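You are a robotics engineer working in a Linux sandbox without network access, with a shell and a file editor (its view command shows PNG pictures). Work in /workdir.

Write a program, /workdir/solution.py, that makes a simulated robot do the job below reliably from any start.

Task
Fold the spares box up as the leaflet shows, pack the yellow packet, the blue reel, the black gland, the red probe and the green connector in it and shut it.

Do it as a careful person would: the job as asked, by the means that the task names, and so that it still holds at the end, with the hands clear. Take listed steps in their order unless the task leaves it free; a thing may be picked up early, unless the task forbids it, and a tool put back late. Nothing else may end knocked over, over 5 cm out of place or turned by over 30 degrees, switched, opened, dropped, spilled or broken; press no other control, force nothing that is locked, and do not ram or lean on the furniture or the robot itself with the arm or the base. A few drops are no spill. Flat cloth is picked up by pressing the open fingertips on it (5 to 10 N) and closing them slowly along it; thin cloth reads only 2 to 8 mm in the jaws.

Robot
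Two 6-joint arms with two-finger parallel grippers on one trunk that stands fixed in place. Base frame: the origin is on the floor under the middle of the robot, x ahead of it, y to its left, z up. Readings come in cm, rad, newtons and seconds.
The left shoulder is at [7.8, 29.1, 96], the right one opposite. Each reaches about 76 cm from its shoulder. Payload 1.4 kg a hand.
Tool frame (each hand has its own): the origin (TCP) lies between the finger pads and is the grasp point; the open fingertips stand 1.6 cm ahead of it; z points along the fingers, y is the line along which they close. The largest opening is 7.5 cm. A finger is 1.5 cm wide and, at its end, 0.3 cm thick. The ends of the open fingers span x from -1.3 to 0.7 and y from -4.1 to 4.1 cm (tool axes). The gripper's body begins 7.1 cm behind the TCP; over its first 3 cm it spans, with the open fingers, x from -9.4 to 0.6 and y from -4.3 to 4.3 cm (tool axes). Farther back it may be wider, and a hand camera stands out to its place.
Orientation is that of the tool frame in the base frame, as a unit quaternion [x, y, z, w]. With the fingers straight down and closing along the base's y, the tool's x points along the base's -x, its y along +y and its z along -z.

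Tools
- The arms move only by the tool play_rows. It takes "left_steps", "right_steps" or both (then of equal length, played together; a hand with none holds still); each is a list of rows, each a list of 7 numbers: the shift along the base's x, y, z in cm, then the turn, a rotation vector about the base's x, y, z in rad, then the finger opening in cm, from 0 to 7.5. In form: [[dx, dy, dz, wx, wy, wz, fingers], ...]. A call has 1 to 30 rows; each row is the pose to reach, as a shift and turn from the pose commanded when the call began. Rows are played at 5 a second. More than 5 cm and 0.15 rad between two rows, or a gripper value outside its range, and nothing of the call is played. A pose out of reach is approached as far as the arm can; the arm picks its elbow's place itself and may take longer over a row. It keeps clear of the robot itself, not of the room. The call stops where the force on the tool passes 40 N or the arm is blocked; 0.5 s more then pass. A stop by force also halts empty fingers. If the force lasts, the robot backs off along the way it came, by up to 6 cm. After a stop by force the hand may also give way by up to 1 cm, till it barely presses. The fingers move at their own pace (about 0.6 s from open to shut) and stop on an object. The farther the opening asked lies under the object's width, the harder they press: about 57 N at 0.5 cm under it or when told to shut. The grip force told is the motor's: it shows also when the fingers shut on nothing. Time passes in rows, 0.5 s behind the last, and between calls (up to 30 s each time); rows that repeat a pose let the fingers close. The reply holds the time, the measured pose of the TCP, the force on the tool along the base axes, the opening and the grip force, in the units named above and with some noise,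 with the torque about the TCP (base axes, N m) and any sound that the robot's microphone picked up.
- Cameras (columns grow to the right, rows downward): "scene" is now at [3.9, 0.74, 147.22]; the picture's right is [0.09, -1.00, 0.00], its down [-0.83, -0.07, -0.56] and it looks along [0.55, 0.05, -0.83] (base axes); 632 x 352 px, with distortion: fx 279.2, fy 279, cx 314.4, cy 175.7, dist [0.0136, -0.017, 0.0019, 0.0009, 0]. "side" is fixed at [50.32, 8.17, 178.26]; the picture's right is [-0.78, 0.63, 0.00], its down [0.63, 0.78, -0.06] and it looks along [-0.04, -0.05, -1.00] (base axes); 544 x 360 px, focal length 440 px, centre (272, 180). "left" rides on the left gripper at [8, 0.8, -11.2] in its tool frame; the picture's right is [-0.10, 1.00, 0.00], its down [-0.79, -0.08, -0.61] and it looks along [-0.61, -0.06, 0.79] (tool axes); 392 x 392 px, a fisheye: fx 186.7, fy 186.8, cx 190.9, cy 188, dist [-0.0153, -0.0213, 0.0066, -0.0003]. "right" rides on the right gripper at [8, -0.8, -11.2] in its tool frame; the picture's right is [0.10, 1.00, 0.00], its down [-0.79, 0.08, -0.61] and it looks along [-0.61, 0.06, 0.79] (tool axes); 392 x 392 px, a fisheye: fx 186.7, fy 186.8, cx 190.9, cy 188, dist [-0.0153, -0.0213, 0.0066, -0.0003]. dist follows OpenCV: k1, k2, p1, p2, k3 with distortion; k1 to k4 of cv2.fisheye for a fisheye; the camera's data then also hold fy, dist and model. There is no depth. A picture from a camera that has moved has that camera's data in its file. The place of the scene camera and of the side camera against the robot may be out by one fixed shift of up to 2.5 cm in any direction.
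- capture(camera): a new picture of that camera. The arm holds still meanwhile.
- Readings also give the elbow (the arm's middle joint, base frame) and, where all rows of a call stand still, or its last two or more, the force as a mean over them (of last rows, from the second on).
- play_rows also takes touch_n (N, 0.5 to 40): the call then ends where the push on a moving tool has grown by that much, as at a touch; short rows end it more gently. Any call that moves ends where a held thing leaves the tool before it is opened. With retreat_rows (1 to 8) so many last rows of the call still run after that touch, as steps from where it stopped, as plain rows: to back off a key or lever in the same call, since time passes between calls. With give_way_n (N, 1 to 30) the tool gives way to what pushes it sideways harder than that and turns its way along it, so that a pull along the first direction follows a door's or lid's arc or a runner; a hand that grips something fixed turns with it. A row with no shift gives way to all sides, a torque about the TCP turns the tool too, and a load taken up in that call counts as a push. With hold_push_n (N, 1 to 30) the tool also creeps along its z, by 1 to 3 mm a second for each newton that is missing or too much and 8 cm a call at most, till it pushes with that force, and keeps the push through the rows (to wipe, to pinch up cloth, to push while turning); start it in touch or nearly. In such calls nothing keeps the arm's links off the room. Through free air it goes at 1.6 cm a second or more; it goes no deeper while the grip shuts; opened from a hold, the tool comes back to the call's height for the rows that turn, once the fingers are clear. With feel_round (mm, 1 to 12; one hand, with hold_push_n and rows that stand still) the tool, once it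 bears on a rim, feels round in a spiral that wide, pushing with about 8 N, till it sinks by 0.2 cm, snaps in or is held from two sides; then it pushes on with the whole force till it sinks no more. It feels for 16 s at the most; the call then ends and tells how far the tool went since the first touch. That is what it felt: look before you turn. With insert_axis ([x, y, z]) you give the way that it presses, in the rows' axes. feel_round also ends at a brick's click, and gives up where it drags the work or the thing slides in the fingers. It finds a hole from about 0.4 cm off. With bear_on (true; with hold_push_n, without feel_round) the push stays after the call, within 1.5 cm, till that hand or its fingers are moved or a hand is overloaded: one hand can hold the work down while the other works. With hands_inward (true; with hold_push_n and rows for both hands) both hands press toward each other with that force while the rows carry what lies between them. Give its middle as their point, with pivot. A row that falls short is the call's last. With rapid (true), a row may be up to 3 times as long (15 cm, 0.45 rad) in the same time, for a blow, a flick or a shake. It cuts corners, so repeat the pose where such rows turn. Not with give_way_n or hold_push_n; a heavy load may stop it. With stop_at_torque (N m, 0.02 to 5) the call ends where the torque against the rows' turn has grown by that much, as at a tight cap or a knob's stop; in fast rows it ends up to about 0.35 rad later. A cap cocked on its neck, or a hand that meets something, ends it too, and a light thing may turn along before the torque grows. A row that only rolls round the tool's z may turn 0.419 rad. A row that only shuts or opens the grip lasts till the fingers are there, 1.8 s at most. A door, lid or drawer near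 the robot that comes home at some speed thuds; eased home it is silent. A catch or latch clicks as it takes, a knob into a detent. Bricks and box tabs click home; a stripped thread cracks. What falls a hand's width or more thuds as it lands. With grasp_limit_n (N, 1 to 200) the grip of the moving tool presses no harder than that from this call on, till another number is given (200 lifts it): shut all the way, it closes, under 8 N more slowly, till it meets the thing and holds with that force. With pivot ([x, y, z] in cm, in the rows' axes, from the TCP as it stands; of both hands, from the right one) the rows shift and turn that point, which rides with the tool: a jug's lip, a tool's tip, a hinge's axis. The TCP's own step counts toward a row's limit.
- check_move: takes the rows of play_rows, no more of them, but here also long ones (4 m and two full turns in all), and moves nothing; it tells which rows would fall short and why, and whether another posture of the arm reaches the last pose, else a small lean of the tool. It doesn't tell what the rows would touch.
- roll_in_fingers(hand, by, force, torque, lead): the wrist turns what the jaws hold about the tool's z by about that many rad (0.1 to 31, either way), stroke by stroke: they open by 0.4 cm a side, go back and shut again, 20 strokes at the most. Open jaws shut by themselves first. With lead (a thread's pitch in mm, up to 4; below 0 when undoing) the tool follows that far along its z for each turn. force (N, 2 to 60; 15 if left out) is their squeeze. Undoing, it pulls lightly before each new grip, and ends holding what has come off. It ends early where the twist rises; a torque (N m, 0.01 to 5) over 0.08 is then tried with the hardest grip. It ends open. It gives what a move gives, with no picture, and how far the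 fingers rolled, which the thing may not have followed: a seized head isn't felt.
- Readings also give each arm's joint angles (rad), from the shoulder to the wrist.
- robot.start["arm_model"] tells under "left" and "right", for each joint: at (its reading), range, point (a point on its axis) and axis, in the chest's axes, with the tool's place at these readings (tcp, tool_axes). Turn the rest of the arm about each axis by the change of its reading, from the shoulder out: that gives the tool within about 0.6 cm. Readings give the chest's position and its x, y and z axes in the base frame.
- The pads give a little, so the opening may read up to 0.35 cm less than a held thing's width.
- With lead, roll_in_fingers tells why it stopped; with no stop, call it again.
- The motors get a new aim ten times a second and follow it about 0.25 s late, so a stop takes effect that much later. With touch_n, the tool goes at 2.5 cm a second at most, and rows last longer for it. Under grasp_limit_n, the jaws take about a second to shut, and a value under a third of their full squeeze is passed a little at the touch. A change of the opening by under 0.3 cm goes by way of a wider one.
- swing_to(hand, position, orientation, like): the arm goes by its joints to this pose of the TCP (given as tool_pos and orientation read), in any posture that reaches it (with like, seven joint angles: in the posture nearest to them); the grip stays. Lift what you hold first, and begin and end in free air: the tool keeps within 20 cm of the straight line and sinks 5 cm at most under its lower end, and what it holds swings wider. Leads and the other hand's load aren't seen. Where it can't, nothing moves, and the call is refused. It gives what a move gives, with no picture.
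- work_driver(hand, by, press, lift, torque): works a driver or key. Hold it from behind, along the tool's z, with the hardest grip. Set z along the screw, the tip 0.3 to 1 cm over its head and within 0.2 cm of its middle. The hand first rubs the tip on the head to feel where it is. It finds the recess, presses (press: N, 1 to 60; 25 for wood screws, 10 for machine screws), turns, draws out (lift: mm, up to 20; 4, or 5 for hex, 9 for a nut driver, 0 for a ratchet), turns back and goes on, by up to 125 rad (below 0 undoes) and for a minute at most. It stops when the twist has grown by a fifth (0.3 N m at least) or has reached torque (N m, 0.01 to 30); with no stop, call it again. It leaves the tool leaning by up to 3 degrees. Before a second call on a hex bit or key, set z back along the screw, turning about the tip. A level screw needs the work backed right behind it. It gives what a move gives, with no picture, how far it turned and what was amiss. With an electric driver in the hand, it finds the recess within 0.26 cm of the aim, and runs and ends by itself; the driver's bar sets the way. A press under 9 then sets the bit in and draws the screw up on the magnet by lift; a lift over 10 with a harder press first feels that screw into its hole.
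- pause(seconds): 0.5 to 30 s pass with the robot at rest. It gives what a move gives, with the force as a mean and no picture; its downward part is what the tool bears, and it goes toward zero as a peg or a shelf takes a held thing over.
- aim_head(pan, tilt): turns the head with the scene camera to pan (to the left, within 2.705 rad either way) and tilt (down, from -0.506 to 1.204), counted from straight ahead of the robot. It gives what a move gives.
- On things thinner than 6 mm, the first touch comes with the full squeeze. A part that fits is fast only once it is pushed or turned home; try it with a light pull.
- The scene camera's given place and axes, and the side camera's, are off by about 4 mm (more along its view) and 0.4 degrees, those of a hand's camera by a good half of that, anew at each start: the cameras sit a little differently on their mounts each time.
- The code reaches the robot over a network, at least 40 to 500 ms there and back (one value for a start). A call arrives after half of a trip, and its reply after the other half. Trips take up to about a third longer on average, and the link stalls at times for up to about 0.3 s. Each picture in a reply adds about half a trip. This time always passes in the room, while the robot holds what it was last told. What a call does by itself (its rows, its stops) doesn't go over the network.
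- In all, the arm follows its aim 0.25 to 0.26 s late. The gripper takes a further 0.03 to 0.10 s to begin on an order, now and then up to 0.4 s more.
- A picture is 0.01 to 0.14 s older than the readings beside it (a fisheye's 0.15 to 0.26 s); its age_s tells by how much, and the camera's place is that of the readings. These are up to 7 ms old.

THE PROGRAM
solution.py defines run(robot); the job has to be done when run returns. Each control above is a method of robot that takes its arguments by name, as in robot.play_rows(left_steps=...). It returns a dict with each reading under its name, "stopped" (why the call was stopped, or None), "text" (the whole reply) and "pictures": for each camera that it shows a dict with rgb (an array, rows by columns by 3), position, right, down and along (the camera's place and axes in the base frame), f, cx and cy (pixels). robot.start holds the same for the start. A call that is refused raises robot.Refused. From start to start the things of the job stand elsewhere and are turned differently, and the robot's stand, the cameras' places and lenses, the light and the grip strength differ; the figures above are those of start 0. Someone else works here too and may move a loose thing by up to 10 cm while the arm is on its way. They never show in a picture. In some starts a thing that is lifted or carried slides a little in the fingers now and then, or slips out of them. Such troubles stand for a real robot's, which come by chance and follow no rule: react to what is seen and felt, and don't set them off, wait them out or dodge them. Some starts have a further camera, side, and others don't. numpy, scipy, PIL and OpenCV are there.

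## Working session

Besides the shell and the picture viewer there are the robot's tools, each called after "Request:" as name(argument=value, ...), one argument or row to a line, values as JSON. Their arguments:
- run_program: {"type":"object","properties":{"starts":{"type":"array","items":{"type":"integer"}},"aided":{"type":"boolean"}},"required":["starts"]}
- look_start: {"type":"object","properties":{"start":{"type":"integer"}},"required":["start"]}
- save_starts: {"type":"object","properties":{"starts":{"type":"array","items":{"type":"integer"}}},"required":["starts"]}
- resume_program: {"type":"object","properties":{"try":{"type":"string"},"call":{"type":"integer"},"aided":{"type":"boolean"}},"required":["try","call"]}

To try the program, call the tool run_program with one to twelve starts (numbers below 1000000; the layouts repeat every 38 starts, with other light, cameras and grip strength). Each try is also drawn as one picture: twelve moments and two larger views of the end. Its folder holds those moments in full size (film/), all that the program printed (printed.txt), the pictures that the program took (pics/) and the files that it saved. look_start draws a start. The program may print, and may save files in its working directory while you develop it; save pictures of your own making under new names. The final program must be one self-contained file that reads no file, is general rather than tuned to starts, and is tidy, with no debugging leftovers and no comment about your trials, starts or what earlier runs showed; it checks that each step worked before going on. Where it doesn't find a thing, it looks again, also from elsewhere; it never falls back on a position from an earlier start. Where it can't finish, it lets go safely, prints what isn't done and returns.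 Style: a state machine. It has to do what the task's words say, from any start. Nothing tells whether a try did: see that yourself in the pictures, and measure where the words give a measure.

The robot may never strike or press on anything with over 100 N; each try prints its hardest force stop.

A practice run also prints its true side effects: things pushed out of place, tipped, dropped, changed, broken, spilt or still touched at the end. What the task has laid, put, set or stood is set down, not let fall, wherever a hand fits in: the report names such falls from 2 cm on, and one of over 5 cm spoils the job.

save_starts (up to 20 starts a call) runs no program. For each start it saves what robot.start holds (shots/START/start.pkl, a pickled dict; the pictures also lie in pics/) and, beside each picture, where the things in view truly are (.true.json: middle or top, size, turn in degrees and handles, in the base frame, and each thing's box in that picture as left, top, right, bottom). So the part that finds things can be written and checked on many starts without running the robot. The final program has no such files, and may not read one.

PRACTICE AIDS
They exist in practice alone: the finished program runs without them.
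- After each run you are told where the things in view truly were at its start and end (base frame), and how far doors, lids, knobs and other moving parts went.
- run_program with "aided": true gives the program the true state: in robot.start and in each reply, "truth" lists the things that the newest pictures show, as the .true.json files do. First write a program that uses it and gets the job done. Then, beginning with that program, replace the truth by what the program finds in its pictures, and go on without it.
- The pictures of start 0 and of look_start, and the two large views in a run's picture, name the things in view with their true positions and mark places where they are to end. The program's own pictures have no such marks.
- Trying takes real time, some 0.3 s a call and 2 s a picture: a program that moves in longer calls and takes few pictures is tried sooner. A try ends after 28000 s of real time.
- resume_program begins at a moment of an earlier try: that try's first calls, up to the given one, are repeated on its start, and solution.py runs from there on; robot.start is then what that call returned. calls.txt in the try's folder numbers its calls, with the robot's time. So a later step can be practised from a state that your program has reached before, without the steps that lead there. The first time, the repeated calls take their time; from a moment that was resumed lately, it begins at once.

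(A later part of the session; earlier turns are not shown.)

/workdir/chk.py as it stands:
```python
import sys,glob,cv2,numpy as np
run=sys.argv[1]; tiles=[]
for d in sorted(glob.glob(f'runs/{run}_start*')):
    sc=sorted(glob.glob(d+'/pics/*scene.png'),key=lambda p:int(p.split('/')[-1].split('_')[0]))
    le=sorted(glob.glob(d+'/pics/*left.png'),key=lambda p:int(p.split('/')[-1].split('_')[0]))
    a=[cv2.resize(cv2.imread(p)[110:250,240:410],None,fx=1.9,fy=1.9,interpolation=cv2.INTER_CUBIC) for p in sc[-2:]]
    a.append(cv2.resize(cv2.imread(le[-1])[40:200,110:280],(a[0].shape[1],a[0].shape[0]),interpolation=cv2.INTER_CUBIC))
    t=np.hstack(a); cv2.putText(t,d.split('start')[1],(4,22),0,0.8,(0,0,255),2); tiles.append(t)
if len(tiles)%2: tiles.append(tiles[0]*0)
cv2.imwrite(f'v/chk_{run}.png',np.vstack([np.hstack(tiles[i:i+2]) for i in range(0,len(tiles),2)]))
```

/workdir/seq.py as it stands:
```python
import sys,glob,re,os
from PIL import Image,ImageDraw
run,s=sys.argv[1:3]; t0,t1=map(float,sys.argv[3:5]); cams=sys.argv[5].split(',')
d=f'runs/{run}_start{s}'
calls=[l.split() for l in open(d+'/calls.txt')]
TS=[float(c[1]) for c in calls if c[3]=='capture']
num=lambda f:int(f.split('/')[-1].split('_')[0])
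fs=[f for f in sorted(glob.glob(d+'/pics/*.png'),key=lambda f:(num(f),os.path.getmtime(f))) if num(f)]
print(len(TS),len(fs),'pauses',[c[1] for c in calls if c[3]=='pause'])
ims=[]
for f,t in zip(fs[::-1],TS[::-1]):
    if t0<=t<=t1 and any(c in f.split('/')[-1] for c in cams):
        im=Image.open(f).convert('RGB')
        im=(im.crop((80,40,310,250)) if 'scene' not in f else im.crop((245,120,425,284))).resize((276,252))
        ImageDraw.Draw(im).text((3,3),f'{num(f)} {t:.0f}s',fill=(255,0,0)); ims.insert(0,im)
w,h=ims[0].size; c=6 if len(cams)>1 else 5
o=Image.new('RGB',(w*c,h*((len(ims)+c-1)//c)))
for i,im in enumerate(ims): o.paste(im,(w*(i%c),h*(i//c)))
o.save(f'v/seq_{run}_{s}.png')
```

Request:
run_program(
  starts=[210,211,212,213,214,215,216,217,218,219],
)

```text
start 210: the program ran to its end; ended at 1506 s after 773 calls; force stops 0; side effects: none; picture: runs/077_start210/film.png
truly, at the start (base frame, cm): spares box middle [45.8, -5.1, 72.1], turned 177.0 degrees; yellow packet middle [66.1, 14.8, 73.0], turned -94.0 degrees; spares box inside top [45.8, -5.3, 72.3], turned 177.0 degrees; blue reel middle [38.8, 20.2, 72.9], turned -172.0 degrees; black gland middle [31.5, 15.6, 73.1], turned 74.0 degrees; red probe middle [32.6, -38.9, 73.0], turned 98.0 degrees; green connector middle [40.8, -43.1, 73.0], turned -74.0 degrees; spares box right front ear middle [34.6, 5.2, 72.1], turned to -0.0 degrees (shut 90.0, open 0.0); spares box right side middle [34.1, -4.5, 72.1], turned to 0.0 degrees (shut 90.0, open 0.0); spares box right lid wing middle [34.3, -23.8, 72.1], turned to 0.0 degrees (shut 90.0, open 0.0); spares box right back ear middle [33.6, -14.2, 72.1], turned to 0.0 degrees (shut 90.0, open 0.0); spares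 box wall top middle [46.4, 7.5, 72.1], turned to -0.0 degrees (shut 90.0, open 0.0); spares box front wall middle [46.2, 4.6, 72.1], turned to -0.0 degrees (shut 90.0, open 0.0); spares box inner wall middle [46.5, 10.4, 72.1], turned to -0.0 degrees (shut 90.0, open 0.0); spares box lid middle [44.9, -24.0, 72.1], turned to -0.0 degrees (shut 90.0, open 0.0); spares box back wall middle [45.3, -14.8, 72.1], turned to -0.0 degrees (shut 90.0, open 0.0)
truly, at the end (base frame, cm): spares box middle [39.1, 1.0, 72.1], turned -180.0 degrees; yellow packet middle [43.1, 3.7, 73.3], turned 1.0 degrees; spares box inside top [39.1, 0.8, 72.3], turned -180.0 degrees; blue reel middle [42.1, -1.6, 73.2], turned -120.0 degrees; black gland middle [35.3, -2.3, 73.4], turned 91.0 degrees; red probe middle [35.5, 4.2, 73.3], turned 91.0 degrees; green connector middle [35.7, 1.1, 73.3], turned 0.0 degrees; spares box wall top middle [39.1, 7.8, 77.3], turned to 82.8 degrees (shut 90.0, open 0.0); spares box right front ear middle [32.9, 7.8, 74.7], turned to 89.6 degrees (shut 90.0, open 0.0); spares box front wall middle [39.1, 8.2, 74.7], turned to 89.5 degrees (shut 90.0, open 0.0); spares box inner wall middle [39.1, 7.5, 74.8], turned to 96.4 degrees (shut 90.0, open 0.0); spares box lid flap middle [39.1, 7.0, 75.1], turned to 87.4 degrees (shut 90.0, open 0.0); spares box left front ear middle [45.3, 7.8, 74.7], turned to 89.6 degrees (shut 90.0, open 0.0); spares box lid middle [39.1, 0.3, 77.2], turned to 92.4 degrees (shut 90.0, open 0.0); spares box right lid wing middle [30.6, 0.6, 75.3], turned to 96.1 degrees (shut 90.0, open 0.0); spares box right side middle [30.0, 1.0, 74.7], turned to 89.7 degrees (shut 90.0, open 0.0)
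truly, parts that move: spares box right front ear turns from 90 (shut) to 0 (open) degrees: -0 at the start, -33.8 to 170.5 on the way, 89.6 at the end; spares box right side turns from 90 (shut) to 0 (open) degrees: 0 at the start, 0 to 150 on the way, 89.7 at the end; spares box right lid wing turns from 90 (shut) to 0 (open) degrees: 0 at the start, 0 to 161.9 on the way, 96.1 at the end; spares box right back ear turns from 90 (shut) to 0 (open) degrees: 0 at the start, -34.3 to 172 on the way, 91.8 at the end; spares box wall top turns from 90 (shut) to 0 (open) degrees: -0 at the start, -0.1 to 98.3 on the way, 82.8 at the end; spares box front wall turns from 90 (shut) to 0 (open) degrees: -0 at the start, -0.2 to 90.7 on the way, 89.5 at the end; spares box inner wall turns from 90 (shut) to 0 (open) degrees: -0 at the start, -1.1 to 111.9 on the way, 96.4 at the end; spares box lid turns from 90 (shut) to 0 (open) degrees: -0 at the start, -0.2 to 92.4 on the way, 92.4 at the end

start 211: the program ran to its end; ended at 1532 s after 785 calls; force stops 0; side effects: none; picture: runs/077_start211/film.png
truly, at the start (base frame, cm): spares box middle [40.3, -6.9, 72.1], turned -175.0 degrees; yellow packet middle [36.9, 17.1, 73.0], turned -144.0 degrees; spares box inside top [40.3, -7.0, 72.3], turned -175.0 degrees; blue reel middle [33.9, 25.4, 72.9], turned 83.0 degrees; black gland middle [29.0, 16.1, 73.1], turned 81.0 degrees; red probe middle [66.3, -35.1, 73.0], turned 118.0 degrees; green connector middle [27.7, -26.6, 73.0], turned 107.0 degrees; spares box back wall middle [41.2, -16.6, 72.1], turned to -0.0 degrees (shut 90.0, open 0.0); spares box right back ear middle [29.5, -17.6, 72.1], turned to 0.0 degrees (shut 90.0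, open 0.0); spares box right side middle [28.6, -8.0, 72.1], turned to 0.0 degrees (shut 90.0, open 0.0); spares box lid middle [42.0, -25.7, 72.1], turned to -0.0 degrees (shut 90.0, open 0.0); spares box right lid wing middle [31.5, -27.0, 72.1], turned to 0.0 degrees (shut 90.0, open 0.0); spares box left back ear middle [52.8, -15.4, 72.1], turned to 0.0 degrees (shut 90.0, open 0.0); spares box inner wall middle [38.9, 8.5, 72.1], turned to -0.0 degrees (shut 90.0, open 0.0); spares box wall top middle [39.1, 5.7, 72.1], turned to -0.0 degrees (shut 90.0, open 0.0); spares box left side middle [52.0, -5.8, 72.1], turned to 0.0 degrees (shut 90.0, open 0.0)
truly, at the end (base frame, cm): spares box middle [39.9, 1.4, 72.1], turned -179.0 degrees; yellow packet middle [43.9, 4.1, 73.3], turned 180.0 degrees; spares box inside top [39.9, 1.3, 72.3], turned -179.0 degrees; blue reel middle [43.0, -1.7, 73.2], turned 45.0 degrees; black gland middle [36.2, -1.9, 73.4], turned -88.0 degrees; red probe middle [36.1, 4.6, 73.3], turned 92.0 degrees; green connector middle [36.2, 1.3, 73.3], turned 1.0 degrees; spares box wall top middle [39.8, 8.3, 77.3], turned to 82.4 degrees (shut 90.0, open 0.0); spares box right front ear middle [33.6, 8.2, 74.7], turned to 89.6 degrees (shut 90.0, open 0.0); spares box front wall middle [39.8, 8.6, 74.7], turned to 89.5 degrees (shut 90.0, open 0.0); spares box inner wall middle [39.8, 7.9, 74.8], turned to 96.7 degrees (shut 90.0, open 0.0); spares box lid flap middle [39.8, 7.5, 75.1], turned to 87.4 degrees (shut 90.0, open 0.0); spares box left front ear middle [46.1, 8.4, 74.7], turned to 89.6 degrees (shut 90.0, open 0.0); spares box lid middle [39.9, 0.7, 77.2], turned to 92.3 degrees (shut 90.0, open 0.0); spares box right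 lid wing middle [31.4, 1.0, 75.3], turned to 94.2 degrees (shut 90.0, open 0.0); spares box right side middle [30.7, 1.3, 74.7], turned to 89.7 degrees (shut 90.0, open 0.0)
truly, parts that move: spares box back wall turns from 90 (shut) to 0 (open) degrees: -0 at the start, -0.5 to 90.6 on the way, 87.7 at the end; spares box right back ear turns from 90 (shut) to 0 (open) degrees: 0 at the start, -31.9 to 172 on the way, 91 at the end; spares box right side turns from 90 (shut) to 0 (open) degrees: 0 at the start, 0 to 149.4 on the way, 89.7 at the end; spares box lid turns from 90 (shut) to 0 (open) degrees: -0 at the start, -0.2 to 92.3 on the way, 92.3 at the end; spares box right lid wing turns from 90 (shut) to 0 (open) degrees: 0 at the start, 0 to 160 on the way, 94.2 at the end; spares box left back ear turns from 90 (shut) to 0 (open) degrees: 0 at the start, -20.6 to 172 on the way, 92.8 at the end; spares box inner wall turns from 90 (shut) to 0 (open) degrees: -0 at the start, -1.3 to 111.7 on the way, 96.7 at the end; spares box wall top turns from 90 (shut) to 0 (open) degrees: -0 at the start, -0.1 to 98.3 on the way, 82.4 at the end

start 212: the program ran to its end; ended at 1705 s after 846 calls; force stops 1, the hardest at 40 N; side effects: none; picture: runs/077_start212/film.png
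truly, at the start (base frame, cm): spares box middle [42.6, 1.8, 72.1], turned 163.0 degrees; yellow packet middle [57.8, 24.8, 73.0], turned 91.0 degrees; spares box inside top [42.5, 1.7, 72.3], turned 163.0 degrees; blue reel middle [45.5, 29.6, 72.9], turned -40.0 degrees; black gland middle [25.5, 32.2, 73.1], turned -110.0 degrees; red probe middle [27.3, -39.2, 73.0], turned -79.0 degrees; green connector middle [51.0, -30.4, 73.0], turned -57.0 degrees; spares box right front ear middle [34.2, 14.5, 72.1], turned to -0.0 degrees (shut 90.0, open 0.0); spares box inner wall middle [47.0, 16.6, 72.1], turned to -0.0 degrees (shut 90.0, open 0.0); spares box wall top middle [46.2, 13.9, 72.1], turned to -0.0 degrees (shut 90.0, open 0.0); spares box front wall middle [45.4, 11.1, 72.1], turned to -0.0 degrees (shut 90.0, open 0.0); spares box right lid wing middle [26.8, -13.5, 72.1], turned to 0.0 degrees (shut 90.0, open 0.0); spares box right back ear middle [28.6, -4.1, 72.1], turned to 0.0 degrees (shut 90.0, open 0.0); spares box lid middle [37.1, -16.3, 72.1], turned to -0.0 degrees (shut 90.0, open 0.0); spares box back wall middle [39.7, -7.5, 72.1], turned to -0.0 degrees (shut 90.0, open 0.0); spares box right side middle [31.3, 5.2, 72.1], turned to 0.0 degrees (shut 90.0, open 0.0)
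truly, at the end (base frame, cm): spares box middle [39.9, 0.7, 72.1], turned 177.0 degrees; yellow packet middle [44.2, 3.0, 73.3], turned -3.0 degrees; spares box inside top [39.9, 0.5, 72.3], turned 177.0 degrees; blue reel middle [42.9, -2.5, 73.2], turned -133.0 degrees; black gland middle [36.1, -2.4, 73.4], turned 87.0 degrees; red probe middle [37.2, 4.0, 73.3], turned -92.0 degrees; green connector middle [35.9, 1.0, 73.3], turned -2.0 degrees; spares box wall top middle [40.3, 7.5, 77.3], turned to 81.1 degrees (shut 90.0, open 0.0); spares box right front ear middle [34.1, 7.9, 74.7], turned to 89.6 degrees (shut 90.0, open 0.0); spares box front wall middle [40.3, 7.9, 74.7], turned to 89.5 degrees (shut 90.0, open 0.0); spares box inner wall middle [40.3, 7.2, 74.8], turned to 98.0 degrees (shut 90.0, open 0.0); spares box lid flap middle [40.2, 6.7, 75.1], turned to 87.2 degrees (shut 90.0, open 0.0); spares box left front ear middle [46.5, 7.2, 74.7], turned to 89.6 degrees (shut 90.0, open 0.0); spares box right lid wing middle [31.5, 0.8, 75.3], turned to 98.6 degrees (shut 90.0, open 0.0); spares box lid middle [39.9, 0.0, 77.2], turned to 92.5 degrees (shut 90.0, open 0.0); spares box right side middle [30.8, 1.2, 74.7], turned to 90.0 degrees (shut 90.0, open 0.0)
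truly, parts that move: spares box right front ear turns from 90 (shut) to 0 (open) degrees: -0 at the start, -30.6 to 172 on the way, 89.6 at the end; spares box inner wall turns from 90 (shut) to 0 (open) degrees: -0 at the start, -0.9 to 114 on the way, 98 at the end; spares box wall top turns from 90 (shut) to 0 (open) degrees: -0 at the start, -0.2 to 97.8 on the way, 81.1 at the end; spares box front wall turns from 90 (shut) to 0 (open) degrees: -0 at the start, -0.2 to 90.6 on the way, 89.5 at the end; spares box right lid wing turns from 90 (shut) to 0 (open) degrees: 0 at the start, 0 to 166 on the way, 98.6 at the end; spares box right back ear turns from 90 (shut) to 0 (open) degrees: 0 at the start, -31.1 to 172 on the way, 89.5 at the end; spares box lid turns from 90 (shut) to 0 (open) degrees: -0 at the start, -0.2 to 92.5 on the way, 92.5 at the end; spares box back wall turns from 90 (shut) to 0 (open) degrees: -0 at the start, -0.1 to 90.5 on the way, 87.6 at the end

start 213: the program ran to its end; ended at 1644 s after 806 calls; force stops 0; side effects: none; picture: runs/077_start213/film.png
truly, at the start (base frame, cm): spares box middle [44.6, 3.8, 72.1], turned -150.0 degrees; yellow packet middle [37.3, 29.8, 73.0], turned 163.0 degrees; spares box inside top [44.7, 3.7, 72.3], turned -150.0 degrees; blue reel middle [60.5, 33.5, 72.9], turned -14.0 degrees; black gland middle [37.2, 38.4, 73.1], turned 0.0 degrees; red probe middle [51.2, -29.2, 73.0], turned 73.0 degrees; green connector middle [63.4, -34.9, 73.0], turned -104.0 degrees; spares box right back ear middle [39.2, -10.4, 72.1], turned to 0.0 degrees (shut 90.0, open 0.0); spares box right lid wing middle [44.8, -18.2, 72.1], turned to 0.0 degrees (shut 90.0,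 open 0.0); spares box right side middle [34.4, -2.0, 72.1], turned to 0.0 degrees (shut 90.0, open 0.0); spares box back wall middle [49.4, -4.7, 72.1], turned to -0.0 degrees (shut 90.0, open 0.0); spares box lid middle [53.9, -12.7, 72.1], turned to -0.0 degrees (shut 90.0, open 0.0); spares box right front ear middle [29.6, 6.5, 72.1], turned to -0.0 degrees (shut 90.0, open 0.0); spares box lid flap middle [58.2, -20.3, 72.1], turned to 0.0 degrees (shut 90.0, open 0.0); spares box front wall middle [39.8, 12.3, 72.1], turned to -0.0 degrees (shut 90.0, open 0.0); spares box left back ear middle [59.5, 1.2, 72.1], turned to 0.0 degrees (shut 90.0, open 0.0)
truly, at the end (base frame, cm): spares box middle [39.1, 6.4, 72.1], turned -166.0 degrees; yellow packet middle [42.4, 10.1, 73.3], turned -166.0 degrees; spares box inside top [39.1, 6.3, 72.3], turned -166.0 degrees; blue reel middle [42.7, 3.8, 73.2], turned -91.0 degrees; black gland middle [36.5, 1.1, 73.4], turned -64.0 degrees; green connector middle [35.1, 6.3, 73.3], turned -160.0 degrees; spares box wall top middle [37.5, 13.1, 77.3], turned to 82.1 degrees (shut 90.0, open 0.0); spares box front wall middle [37.4, 13.4, 74.7], turned to 89.5 degrees (shut 90.0, open 0.0); spares box inner wall middle [37.6, 12.7, 74.8], turned to 97.0 degrees (shut 90.0, open 0.0); spares box lid flap middle [37.7, 12.3, 75.0], turned to 87.0 degrees (shut 90.0, open 0.0); spares box left front ear middle [43.5, 14.6, 74.7], turned to 89.6 degrees (shut 90.0, open 0.0); spares box right front ear middle [31.4, 11.6, 74.7], turned to 89.6 degrees (shut 90.0, open 0.0); spares box lid middle [39.2, 5.8, 77.2], turned to 92.8 degrees (shut 90.0, open 0.0); spares box right back ear middle [34.6, -1.6, 74.7], turned to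 90.7 degrees (shut 90.0, open 0.0); spares box left lid wing middle [47.2, 8.0, 75.3], turned to 102.5 degrees (shut 90.0, open 0.0); spares box left side middle [48.0, 8.6, 74.7], turned to 89.7 degrees (shut 90.0, open 0.0)
truly, parts that move: spares box right back ear turns from 90 (shut) to 0 (open) degrees: 0 at the start, -27.8 to 172 on the way, 90.7 at the end; spares box right lid wing turns from 90 (shut) to 0 (open) degrees: 0 at the start, 0 to 160.3 on the way, 95.1 at the end; spares box right side turns from 90 (shut) to 0 (open) degrees: 0 at the start, 0 to 148.3 on the way, 89.2 at the end; spares box back wall turns from 90 (shut) to 0 (open) degrees: -0 at the start, -0.4 to 90.6 on the way, 87.8 at the end; spares box lid turns from 90 (shut) to 0 (open) degrees: -0 at the start, -2.1 to 92.8 on the way, 92.8 at the end; spares box right front ear turns from 90 (shut) to 0 (open) degrees: -0 at the start, -27.8 to 172.1 on the way, 89.6 at the end; spares box lid flap turns from 90 (shut) to 0 (open) degrees: 0 at the start, 0 to 122.4 on the way, 87 at the end; spares box front wall turns from 90 (shut) to 0 (open) degrees: -0 at the start, -0.1 to 90.6 on the way, 89.5 at the end

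start 214: the program ran to its end; ended at 2087 s after 949 calls; force stops 2, the hardest at 40 N; side effects: none; picture: runs/077_start214/film.png
truly, at the start (base frame, cm): spares box middle [44.0, -2.8, 72.1], turned 176.0 degrees; yellow packet middle [46.5, 20.7, 73.0], turned -57.0 degrees; spares box inside top [44.0, -2.9, 72.3], turned 176.0 degrees; blue reel middle [34.3, 24.7, 72.9], turned -100.0 degrees; black gland middle [32.9, 15.9, 73.1], turned 14.0 degrees; red probe middle [26.0, -43.6, 73.0], turned -118.0 degrees; green connector middle [50.0, -40.3, 73.0], turned 62.0 degrees; spares box right front ear middle [33.1, 7.9, 72.1], turned to -0.0 degrees (shut 90.0, open 0.0); spares box inner wall middle [45.2, 12.7, 72.1], turned to -0.0 degrees (shut 90.0, open 0.0); spares box wall top middle [45.0, 9.8, 72.1], turned to -0.0 degrees (shut 90.0, open 0.0); spares box front wall middle [44.8, 6.9, 72.1], turned to -0.0 degrees (shut 90.0, open 0.0); spares box right lid wing middle [32.0, -21.1, 72.1], turned to 0.0 degrees (shut 90.0, open 0.0); spares box lid middle [42.6, -21.6, 72.1], turned to -0.0 degrees (shut 90.0, open 0.0); spares box right back ear middle [31.6, -11.5, 72.1], turned to 0.0 degrees (shut 90.0, open 0.0); spares box right side middle [32.3, -1.9, 72.1], turned to 0.0 degrees (shut 90.0, open 0.0); spares box lid flap middle [41.9, -30.3, 72.1], turned to 0.0 degrees (shut 90.0, open 0.0)
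truly, at the end (base frame, cm): spares box middle [41.4, 0.1, 72.1], turned 179.0 degrees; spares box inside top [41.4, -0.1, 72.3], turned 179.0 degrees; blue reel middle [44.6, -3.4, 73.2], turned 170.0 degrees; black gland middle [37.8, -3.4, 73.4], turned 87.0 degrees; red probe middle [38.5, 3.3, 73.3], turned -92.0 degrees; spares box wall top middle [41.6, 7.0, 77.3], turned to 82.2 degrees (shut 90.0, open 0.0); spares box right front ear middle [35.4, 7.1, 74.7], turned to 89.6 degrees (shut 90.0, open 0.0); spares box front wall middle [41.6, 7.3, 74.7], turned to 89.5 degrees (shut 90.0, open 0.0); spares box inner wall middle [41.6, 6.6, 74.8], turned to 96.9 degrees (shut 90.0, open 0.0); spares box lid flap middle [41.6, 6.1, 75.0], turned to 86.9 degrees (shut 90.0, open 0.0); spares box left front ear middle [47.8, 6.8, 74.7], turned to 89.6 degrees (shut 90.0, open 0.0); spares box lid middle [41.4, -0.6, 77.2], turned to 92.8 degrees (shut 90.0, open 0.0); spares box right lid wing middle [32.9, -0.1, 75.3], turned to 96.0 degrees (shut 90.0, open 0.0); spares box right side middle [32.3, 0.3, 74.7], turned to 90.1 degrees (shut 90.0, open 0.0); spares box right back ear middle [35.0, -6.6, 74.7], turned to 90.0 degrees (shut 90.0, open 0.0); spares box back wall middle [41.2, -7.2, 74.7], turned to 87.6 degrees (shut 90.0, open 0.0)
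truly, parts that move: spares box right front ear turns from 90 (shut) to 0 (open) degrees: -0 at the start, -31.4 to 171.3 on the way, 89.6 at the end; spares box inner wall turns from 90 (shut) to 0 (open) degrees: -0 at the start, -1.5 to 113.3 on the way, 96.9 at the end; spares box wall top turns from 90 (shut) to 0 (open) degrees: -0 at the start, -0.1 to 98.3 on the way, 82.2 at the end; spares box front wall turns from 90 (shut) to 0 (open) degrees: -0 at the start, -0.2 to 90.8 on the way, 89.5 at the end; spares box right lid wing turns from 90 (shut) to 0 (open) degrees: 0 at the start, 0 to 161.7 on the way, 96 at the end; spares box lid turns from 90 (shut) to 0 (open) degrees: -0 at the start, -2.2 to 92.8 on the way, 92.8 at the end; spares box right back ear turns from 90 (shut) to 0 (open) degrees: 0 at the start, -31.9 to 170.4 on the way, 90 at the end; spares box right side turns from 90 (shut) to 0 (open) degrees: 0 at the start, 0 to 149.4 on the way, 90.1 at the end

start 215: the program ran to its end; ended at 1608 s after 785 calls; force stops 1, the hardest at 40 N; side effects: none; picture: runs/077_start215/film.png
truly, at the start (base frame, cm): spares box middle [38.1, 1.7, 72.1], turned 155.0 degrees; yellow packet middle [32.9, 26.7, 73.0], turned 179.0 degrees; spares box inside top [38.1, 1.6, 72.3], turned 155.0 degrees; blue reel middle [49.8, 30.9, 72.9], turned 122.0 degrees; black gland middle [57.7, -6.3, 73.1], turned 160.0 degrees; red probe middle [51.0, -37.4, 73.0], turned -7.0 degrees; green connector middle [39.3, -29.5, 73.0], turned 51.0 degrees; spares box left lid wing middle [39.8, -20.2, 72.1], turned to 0.0 degrees (shut 90.0, open 0.0); spares box lid middle [30.2, -15.5, 72.1], turned to 0.0 degrees (shut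 90.0, open 0.0); spares box lid flap middle [26.6, -23.4, 72.1], turned to 0.0 degrees (shut 90.0, open 0.0); spares box back wall middle [34.1, -7.1, 72.1], turned to -0.0 degrees (shut 90.0, open 0.0); spares box right front ear middle [31.6, 15.5, 72.1], turned to -0.0 degrees (shut 90.0, open 0.0); spares box left back ear middle [44.7, -11.9, 72.1], turned to 0.0 degrees (shut 90.0, open 0.0); spares box wall top middle [43.4, 13.2, 72.1], turned to -0.0 degrees (shut 90.0, open 0.0); spares box inner wall middle [44.6, 15.8, 72.1], turned to -0.0 degrees (shut 90.0, open 0.0); spares box front wall middle [42.2, 10.6, 72.1], turned to -0.0 degrees (shut 90.0, open 0.0)
truly, at the end (base frame, cm): spares box middle [39.7, 1.4, 72.1], turned 179.0 degrees; spares box inside top [39.7, 1.3, 72.3], turned 179.0 degrees; blue reel middle [42.6, -1.4, 73.2], turned 32.0 degrees; black gland middle [36.0, -1.7, 73.4], turned 91.0 degrees; red probe middle [36.9, 4.8, 73.3], turned -90.0 degrees; spares box wall top middle [39.8, 8.3, 77.3], turned to 81.2 degrees (shut 90.0, open 0.0); spares box right front ear middle [33.6, 8.4, 74.7], turned to 89.6 degrees (shut 90.0, open 0.0); spares box front wall middle [39.8, 8.6, 74.7], turned to 89.5 degrees (shut 90.0, open 0.0); spares box inner wall middle [39.8, 7.9, 74.8], turned to 97.9 degrees (shut 90.0, open 0.0); spares box lid flap middle [39.8, 7.5, 75.1], turned to 87.1 degrees (shut 90.0, open 0.0); spares box left front ear middle [46.0, 8.2, 74.7], turned to 89.6 degrees (shut 90.0, open 0.0); spares box lid middle [39.7, 0.7, 77.2], turned to 92.6 degrees (shut 90.0, open 0.0); spares box right lid wing middle [31.2, 1.2, 75.3], turned to 97.1 degrees (shut 90.0, open 0.0); spares box right side middle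 [30.6, 1.6, 74.7], turned to 90.2 degrees (shut 90.0, open 0.0); spares box right back ear middle [33.3, -5.3, 74.7], turned to 89.7 degrees (shut 90.0, open 0.0); spares box back wall middle [39.6, -5.8, 74.7], turned to 87.6 degrees (shut 90.0, open 0.0)
truly, parts that move: spares box left lid wing turns from 90 (shut) to 0 (open) degrees: 0 at the start, 0 to 172 on the way, 102.8 at the end; spares box lid turns from 90 (shut) to 0 (open) degrees: 0 at the start, -0.3 to 92.6 on the way, 92.6 at the end; spares box lid flap turns from 90 (shut) to 0 (open) degrees: 0 at the start, 0 to 124.5 on the way, 87.1 at the end; spares box back wall turns from 90 (shut) to 0 (open) degrees: -0 at the start, -0.3 to 90.5 on the way, 87.6 at the end; spares box right front ear turns from 90 (shut) to 0 (open) degrees: -0 at the start, -33.1 to 172 on the way, 89.6 at the end; spares box left back ear turns from 90 (shut) to 0 (open) degrees: 0 at the start, -18.9 to 172 on the way, 90.1 at the end; spares box wall top turns from 90 (shut) to 0 (open) degrees: -0 at the start, -0.2 to 98.3 on the way, 81.2 at the end; spares box inner wall turns from 90 (shut) to 0 (open) degrees: -0 at the start, -1.3 to 115.1 on the way, 97.9 at the end

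start 216: the program ran to its end; ended at 1556 s after 792 calls; force stops 0; side effects: none; picture: runs/077_start216/film.png
truly, at the start (base frame, cm): spares box middle [35.8, 6.0, 72.1], turned 176.0 degrees; yellow packet middle [42.2, 29.3, 73.0], turned 75.0 degrees; spares box inside top [35.8, 5.9, 72.3], turned 176.0 degrees; blue reel middle [52.6, 25.9, 72.9], turned -140.0 degrees; black gland middle [36.5, 40.8, 73.1], turned 116.0 degrees; red probe middle [49.6, -24.9, 73.0], turned 46.0 degrees; green connector middle [36.6, -39.8, 73.0], turned 40.0 degrees; spares box lid middle [34.6, -12.9, 72.1], turned to -0.0 degrees (shut 90.0, open 0.0); spares box right lid wing middle [23.9, -12.4, 72.1], turned to 0.0 degrees (shut 90.0, open 0.0); spares box back wall middle [35.2, -3.7, 72.1], turned to -0.0 degrees (shut 90.0, open 0.0); spares box right back ear middle [23.5, -2.8, 72.1], turned to 0.0 degrees (shut 90.0, open 0.0); spares box lid flap middle [34.0, -21.6, 72.1], turned to 0.0 degrees (shut 90.0, open 0.0); spares box left lid wing middle [45.1, -13.9, 72.1], turned to 0.0 degrees (shut 90.0, open 0.0); spares box left back ear middle [46.9, -4.4, 72.1], turned to 0.0 degrees (shut 90.0, open 0.0); spares box right side middle [24.1, 6.8, 72.1], turned to 0.0 degrees (shut 90.0, open 0.0); spares box right front ear middle [24.8, 16.5, 72.1], turned to -0.0 degrees (shut 90.0, open 0.0)
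truly, at the end (base frame, cm): spares box middle [41.0, 1.6, 72.1], turned 180.0 degrees; yellow packet middle [44.7, 4.3, 73.3], turned -1.0 degrees; spares box inside top [41.0, 1.4, 72.3], turned 180.0 degrees; blue reel middle [44.1, -1.4, 73.2], turned 130.0 degrees; black gland middle [37.3, -1.7, 73.4], turned 89.0 degrees; red probe middle [37.4, 4.8, 73.3], turned 89.0 degrees; green connector middle [37.5, 1.8, 73.3], turned 0.0 degrees; spares box wall top middle [41.0, 8.4, 77.3], turned to 82.7 degrees (shut 90.0, open 0.0); spares box right front ear middle [34.8, 8.4, 74.7], turned to 89.6 degrees (shut 90.0, open 0.0); spares box front wall middle [41.0, 8.7, 74.7], turned to 89.5 degrees (shut 90.0, open 0.0); spares box inner wall middle [41.0, 8.0, 74.8], turned to 96.5 degrees (shut 90.0, open 0.0); spares box lid flap middle [41.0, 7.6, 75.1], turned to 87.0 degrees (shut 90.0, open 0.0); spares box left front ear middle [47.3, 8.4, 74.7], turned to 89.6 degrees (shut 90.0, open 0.0); spares box lid middle [41.0, 0.9, 77.2], turned to 92.7 degrees (shut 90.0, open 0.0); spares box right lid wing middle [32.4, 1.2, 75.3], turned to 91.4 degrees (shut 90.0, open 0.0); spares box right side middle [31.9, 1.6, 74.7], turned to 90.1 degrees (shut 90.0, open 0.0)
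truly, parts that move: spares box lid turns from 90 (shut) to 0 (open) degrees: -0 at the start, -0.3 to 92.7 on the way, 92.7 at the end; spares box right lid wing turns from 90 (shut) to 0 (open) degrees: 0 at the start, 0 to 158.5 on the way, 91.4 at the end; spares box back wall turns from 90 (shut) to 0 (open) degrees: -0 at the start, -0.3 to 90.5 on the way, 87.6 at the end; spares box right back ear turns from 90 (shut) to 0 (open) degrees: 0 at the start, -30.5 to 171.5 on the way, 90 at the end; spares box lid flap turns from 90 (shut) to 0 (open) degrees: 0 at the start, 0 to 121.7 on the way, 87 at the end; spares box left lid wing turns from 90 (shut) to 0 (open) degrees: 0 at the start, 0 to 172 on the way, 102.8 at the end; spares box left back ear turns from 90 (shut) to 0 (open) degrees: 0 at the start, -19.2 to 172 on the way, 90.1 at the end; spares box right side turns from 90 (shut) to 0 (open) degrees: 0 at the start, 0 to 149 on the way, 90.1 at the end

start 217: the program ran to its end; ended at 1294 s after 682 calls; force stops 0; side effects: none; picture: runs/077_start217/film.png
truly, at the start (base frame, cm): spares box middle [47.9, 10.5, 72.1], turned -170.0 degrees; yellow packet middle [34.3, 35.0, 73.0], turned 79.0 degrees; spares box inside top [48.0, 10.4, 72.3], turned -170.0 degrees; blue reel middle [64.6, 38.4, 72.9], turned -112.0 degrees; black gland middle [49.2, 35.3, 73.1], turned 127.0 degrees; red probe middle [54.0, -29.8, 73.0], turned -69.0 degrees; green connector middle [45.5, -38.1, 73.0], turned 150.0 degrees; surge arrester socket middle [37.0, -53.5, 74.3], turned -83.0 degrees; black fuse holder middle [50.0, -55.5, 75.1], turned -94.0 degrees; black plug-in fuse middle [35.0, -61.0, 73.1], turned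 -86.0 degrees; red fuse holder middle [50.0, -61.5, 75.1], turned -85.0 degrees; red plug-in fuse middle [35.0, -67.0, 73.1], turned -98.0 degrees; spares box right front ear middle [34.8, 18.2, 72.1], turned to -0.0 degrees (shut 90.0, open 0.0); spares box inner wall middle [45.3, 25.8, 72.1], turned to -0.0 degrees (shut 90.0, open 0.0); spares box wall top middle [45.8, 23.0, 72.1], turned to -0.0 degrees (shut 90.0, open 0.0); spares box front wall middle [46.3, 20.1, 72.1], turned to -0.0 degrees (shut 90.0, open 0.0)
truly, at the end (base frame, cm): spares box middle [38.1, 1.6, 72.1], turned -179.0 degrees; yellow packet middle [41.8, 4.4, 73.3], turned 1.0 degrees; spares box inside top [38.1, 1.5, 72.3], turned -179.0 degrees; blue reel middle [41.2, -1.7, 73.2], turned 109.0 degrees; red probe middle [34.7, 4.6, 73.3], turned -89.0 degrees; green connector middle [33.9, 1.5, 73.3], turned -179.0 degrees; spares box wall top middle [38.0, 8.5, 77.3], turned to 82.1 degrees (shut 90.0, open 0.0); spares box right front ear middle [31.8, 8.4, 74.7], turned to 89.6 degrees (shut 90.0, open 0.0); spares box front wall middle [38.0, 8.8, 74.7], turned to 89.5 degrees (shut 90.0, open 0.0); spares box inner wall middle [38.0, 8.1, 74.8], turned to 97.0 degrees (shut 90.0, open 0.0); spares box lid flap middle [38.0, 7.6, 75.1], turned to 87.2 degrees (shut 90.0, open 0.0); spares box left front ear middle [44.3, 8.5, 74.7], turned to 89.6 degrees (shut 90.0, open 0.0); spares box lid middle [38.1, 0.9, 77.2], turned to 92.5 degrees (shut 90.0, open 0.0); spares box right lid wing middle [29.6, 1.1, 75.3], turned to 95.4 degrees (shut 90.0, open 0.0); spares box right side middle [28.9, 1.5, 74.7], turned to 89.8 degrees (shut 90.0, open 0.0); spares box right back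 ear middle [31.9, -5.3, 74.7], turned to 89.8 degrees (shut 90.0, open 0.0)
truly, parts that move: spares box right front ear turns from 90 (shut) to 0 (open) degrees: -0 at the start, -28 to 172 on the way, 89.6 at the end; spares box inner wall turns from 90 (shut) to 0 (open) degrees: -0 at the start, -1.4 to 114.1 on the way, 97 at the end; spares box wall top turns from 90 (shut) to 0 (open) degrees: -0 at the start, -0.1 to 98.2 on the way, 82.1 at the end; spares box front wall turns from 90 (shut) to 0 (open) degrees: -0 at the start, -0.1 to 90.5 on the way, 89.5 at the end; spares box right side turns from 90 (shut) to 0 (open) degrees: 0 at the start, 0 to 148.5 on the way, 89.8 at the end; spares box left front ear turns from 90 (shut) to 0 (open) degrees: -0 at the start, -24.5 to 171.5 on the way, 89.6 at the end; spares box left side turns from 90 (shut) to 0 (open) degrees: 0 at the start, 0 to 146.9 on the way, 89.9 at the end; spares box back wall turns from 90 (shut) to 0 (open) degrees: -0 at the start, -0.3 to 90.5 on the way, 87.6 at the end

start 218: the program ran to its end; ended at 1113 s after 541 calls; force stops 0; side effects: none; picture: runs/077_start218/film.png
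truly, at the start (base frame, cm): spares box middle [45.1, -7.0, 72.1], turned 158.0 degrees; yellow packet middle [47.0, 17.0, 73.0], turned -159.0 degrees; spares box inside top [45.0, -7.2, 72.3], turned 158.0 degrees; blue reel middle [58.6, 15.5, 72.9], turned -73.0 degrees; black gland middle [63.8, 5.6, 73.1], turned -42.0 degrees; red probe middle [26.4, -29.4, 73.0], turned -173.0 degrees; green connector middle [58.0, -27.9, 73.0], turned 4.0 degrees; spares box right back ear middle [30.6, -11.6, 72.1], turned to 0.0 degrees (shut 90.0, open 0.0); spares box right lid wing middle [28.0, -20.9, 72.1], turned to 0.0 degrees (shut 90.0, open 0.0); spares box back wall middle [41.4, -16.1, 72.1], turned to -0.0 degrees (shut 90.0, open 0.0); spares box lid middle [37.9, -24.6, 72.1], turned to -0.0 degrees (shut 90.0, open 0.0); spares box right side middle [34.2, -2.6, 72.1], turned to 0.0 degrees (shut 90.0, open 0.0); spares box lid flap middle [34.6, -32.7, 72.1], turned to -0.0 degrees (shut 90.0, open 0.0); spares box left lid wing middle [47.7, -28.9, 72.1], turned to 0.0 degrees (shut 90.0, open 0.0); spares box right front ear middle [37.9, 6.4, 72.1], turned to -0.0 degrees (shut 90.0, open 0.0); spares box left back ear middle [52.3, -20.4, 72.1], turned to 0.0 degrees (shut 90.0, open 0.0)
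truly, at the end (base frame, cm): spares box middle [39.0, -0.1, 72.2], turned -175.0 degrees; yellow packet middle [53.1, 24.9, 73.0], turned 174.0 degrees; spares box inside top [39.0, -0.3, 72.3], turned -175.0 degrees; blue reel middle [58.6, 15.5, 72.9], turned -73.0 degrees; black gland middle [53.6, -37.6, 73.1], turned -100.0 degrees; red probe middle [31.2, -41.8, 73.0], turned 64.0 degrees; green connector middle [58.0, -27.9, 73.0], turned 4.0 degrees; spares box lid flap middle [41.3, -27.7, 72.2], turned to 0.2 degrees (shut 90.0, open 0.0); spares box right lid wing middle [30.0, -20.2, 72.2], turned to 0.3 degrees (shut 90.0, open 0.0); surge arrester socket middle [37.0, -68.5, 74.3], turned -83.0 degrees; spares box lid middle [40.6, -19.0, 72.2], turned to 0.0 degrees (shut 90.0, open 0.0); spares box inner wall middle [38.0, 11.1, 79.0], turned to 1.5 degrees (shut 90.0, open 0.0); spares box wall top middle [38.0, 10.6, 76.2], turned to 30.7 degrees (shut 90.0, open 0.0)
truly, parts that move: spares box right back ear turns from 90 (shut) to 0 (open) degrees: 0 at the start, -35.8 to 172 on the way, 94.4 at the end; spares box right lid wing turns from 90 (shut) to 0 (open) degrees: 0 at the start, 0 to 0.4 on the way, 0.3 at the end; spares box back wall turns from 90 (shut) to 0 (open) degrees: -0 at the start, -0.5 to 0.3 on the way, 0.1 at the end; spares box lid turns from 90 (shut) to 0 (open) degrees: -0 at the start, -0.2 to 0.1 on the way, 0 at the end; spares box right side turns from 90 (shut) to 0 (open) degrees: 0 at the start, 0 to 150.4 on the way, 88.8 at the end; spares box lid flap turns from 90 (shut) to 0 (open) degrees: -0 at the start, -0 to 0.2 on the way, 0.2 at the end; spares box left lid wing turns from 90 (shut) to 0 (open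) degrees: 0 at the start, 0 to 0.3 on the way, 0.2 at the end; spares box right front ear turns from 90 (shut) to 0 (open) degrees: -0 at the start, -35.4 to 172 on the way, 90.9 at the end
Stopped because rolling over the front wall failed. Not done: rolling over the front wall, folding in the wings and the flap, raising the lid, packing the parts, shutting the box.
Not packed: yellow packet, blue reel, black gland, red probe, green connector.

start 219: the program ran to its end; ended at 1978 s after 840 calls; force stops 0; side effects: none; picture: runs/077_start219/film.png
truly, at the start (base frame, cm): spares box middle [45.7, -9.7, 72.1], turned -173.0 degrees; yellow packet middle [57.2, 13.2, 73.0], turned -139.0 degrees; spares box inside top [45.7, -9.8, 72.3], turned -173.0 degrees; blue reel middle [60.9, 21.1, 72.9], turned 78.0 degrees; black gland middle [39.0, 24.4, 73.1], turned 165.0 degrees; red probe middle [62.6, -42.2, 73.0], turned -105.0 degrees; green connector middle [33.2, -25.1, 73.0], turned -71.0 degrees; spares box right back ear middle [35.3, -20.7, 72.1], turned to 0.0 degrees (shut 90.0, open 0.0); spares box right side middle [34.1, -11.1, 72.1], turned to 0.0 degrees (shut 90.0, open 0.0); spares box back wall middle [46.9, -19.3, 72.1], turned to -0.0 degrees (shut 90.0, open 0.0); spares box right lid wing middle [37.5, -30.0, 72.1], turned to 0.0 degrees (shut 90.0, open 0.0); spares box lid middle [48.0, -28.4, 72.1], turned to -0.0 degrees (shut 90.0, open 0.0); spares box right front ear middle [32.9, -1.4, 72.1], turned to -0.0 degrees (shut 90.0, open 0.0); spares box front wall middle [44.5, 0.0, 72.1], turned to -0.0 degrees (shut 90.0, open 0.0); spares box wall top middle [44.2, 2.9, 72.1], turned to -0.0 degrees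 (shut 90.0, open 0.0); spares box left back ear middle [58.5, -17.9, 72.1], turned to 0.0 degrees (shut 90.0, open 0.0)
truly, at the end (base frame, cm): spares box middle [39.8, 1.7, 72.1], turned 178.0 degrees; yellow packet middle [44.0, 4.1, 73.3], turned 176.0 degrees; spares box inside top [39.8, 1.5, 72.3], turned 178.0 degrees; blue reel middle [42.7, -1.3, 73.2], turned -15.0 degrees; black gland middle [36.3, -1.5, 73.4], turned 87.0 degrees; red probe middle [36.9, 4.9, 73.3], turned -92.0 degrees; green connector middle [35.7, 1.9, 73.3], turned 178.0 degrees; spares box wall top middle [40.1, 8.5, 77.3], turned to 82.5 degrees (shut 90.0, open 0.0); spares box right front ear middle [33.8, 8.8, 74.7], turned to 89.6 degrees (shut 90.0, open 0.0); spares box front wall middle [40.1, 8.9, 74.7], turned to 89.5 degrees (shut 90.0, open 0.0); spares box inner wall middle [40.1, 8.1, 74.8], turned to 96.6 degrees (shut 90.0, open 0.0); spares box lid flap middle [40.0, 7.7, 75.0], turned to 86.9 degrees (shut 90.0, open 0.0); spares box left front ear middle [46.3, 8.3, 74.7], turned to 89.6 degrees (shut 90.0, open 0.0); spares box lid middle [39.8, 1.0, 77.2], turned to 92.9 degrees (shut 90.0, open 0.0); spares box right lid wing middle [31.2, 1.6, 75.3], turned to 95.0 degrees (shut 90.0, open 0.0); spares box right side middle [30.6, 2.1, 74.7], turned to 89.7 degrees (shut 90.0, open 0.0)
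truly, parts that move: spares box right back ear turns from 90 (shut) to 0 (open) degrees: 0 at the start, -34.9 to 172 on the way, 91.2 at the end; spares box right side turns from 90 (shut) to 0 (open) degrees: 0 at the start, 0 to 150.1 on the way, 89.7 at the end; spares box back wall turns from 90 (shut) to 0 (open) degrees: -0 at the start, -0.6 to 90.7 on the way, 87.7 at the end; spares box right lid wing turns from 90 (shut) to 0 (open) degrees: 0 at the start, 0 to 159.7 on the way, 95 at the end; spares box lid turns from 90 (shut) to 0 (open) degrees: -0 at the start, -0.3 to 92.9 on the way, 92.9 at the end; spares box right front ear turns from 90 (shut) to 0 (open) degrees: -0 at the start, -34.5 to 171.9 on the way, 89.6 at the end; spares box front wall turns from 90 (shut) to 0 (open) degrees: -0 at the start, -0.2 to 90.7 on the way, 89.5 at the end; spares box wall top turns from 90 (shut) to 0 (open) degrees: -0 at the start, -0.1 to 97.3 on the way, 82.5 at the end
```

```bash
cd /workdir; python3 chk.py 077; python3 seq.py 077 218 850 1113 scene,left,right; awk '$2>850 && $2<1010 {printf "%s%s ",$2,($4=="play_rows"?"":substr($4,1,1))}' runs/077_start218/calls.txt
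```

```text
111 111 pauses ['583.9', '627.1']
850.9 851.1c 851.4c 851.7c 855.9 857.4 858.5 864.7 870.2 873.3 875.4 876.7 878.8 880.7 881.6 882.5 883.4 884.9 887.0 892.1 892.3c 892.6c 892.9c 896.9 900.3 901.4 903.9 906.6 908.1 909.7 911.2 913.1 916.4 916.6c 916.9c 917.2c 920.5 922.0 923.1 929.2 934.7 937.9 939.8 941.2 943.4 945.3 946.2 947.1 948.0 949.5 951.4 956.1 956.4c 956.7c 957.0c 961.3 962.8 963.9 970.0 975.5 978.6 980.7 982.0 984.2 986.1 987.6 988.5 989.4 990.9 992.8 997.8 998.0c 998.2c 998.6c 1002.5 1005.8 1006.9 1009.4 
```

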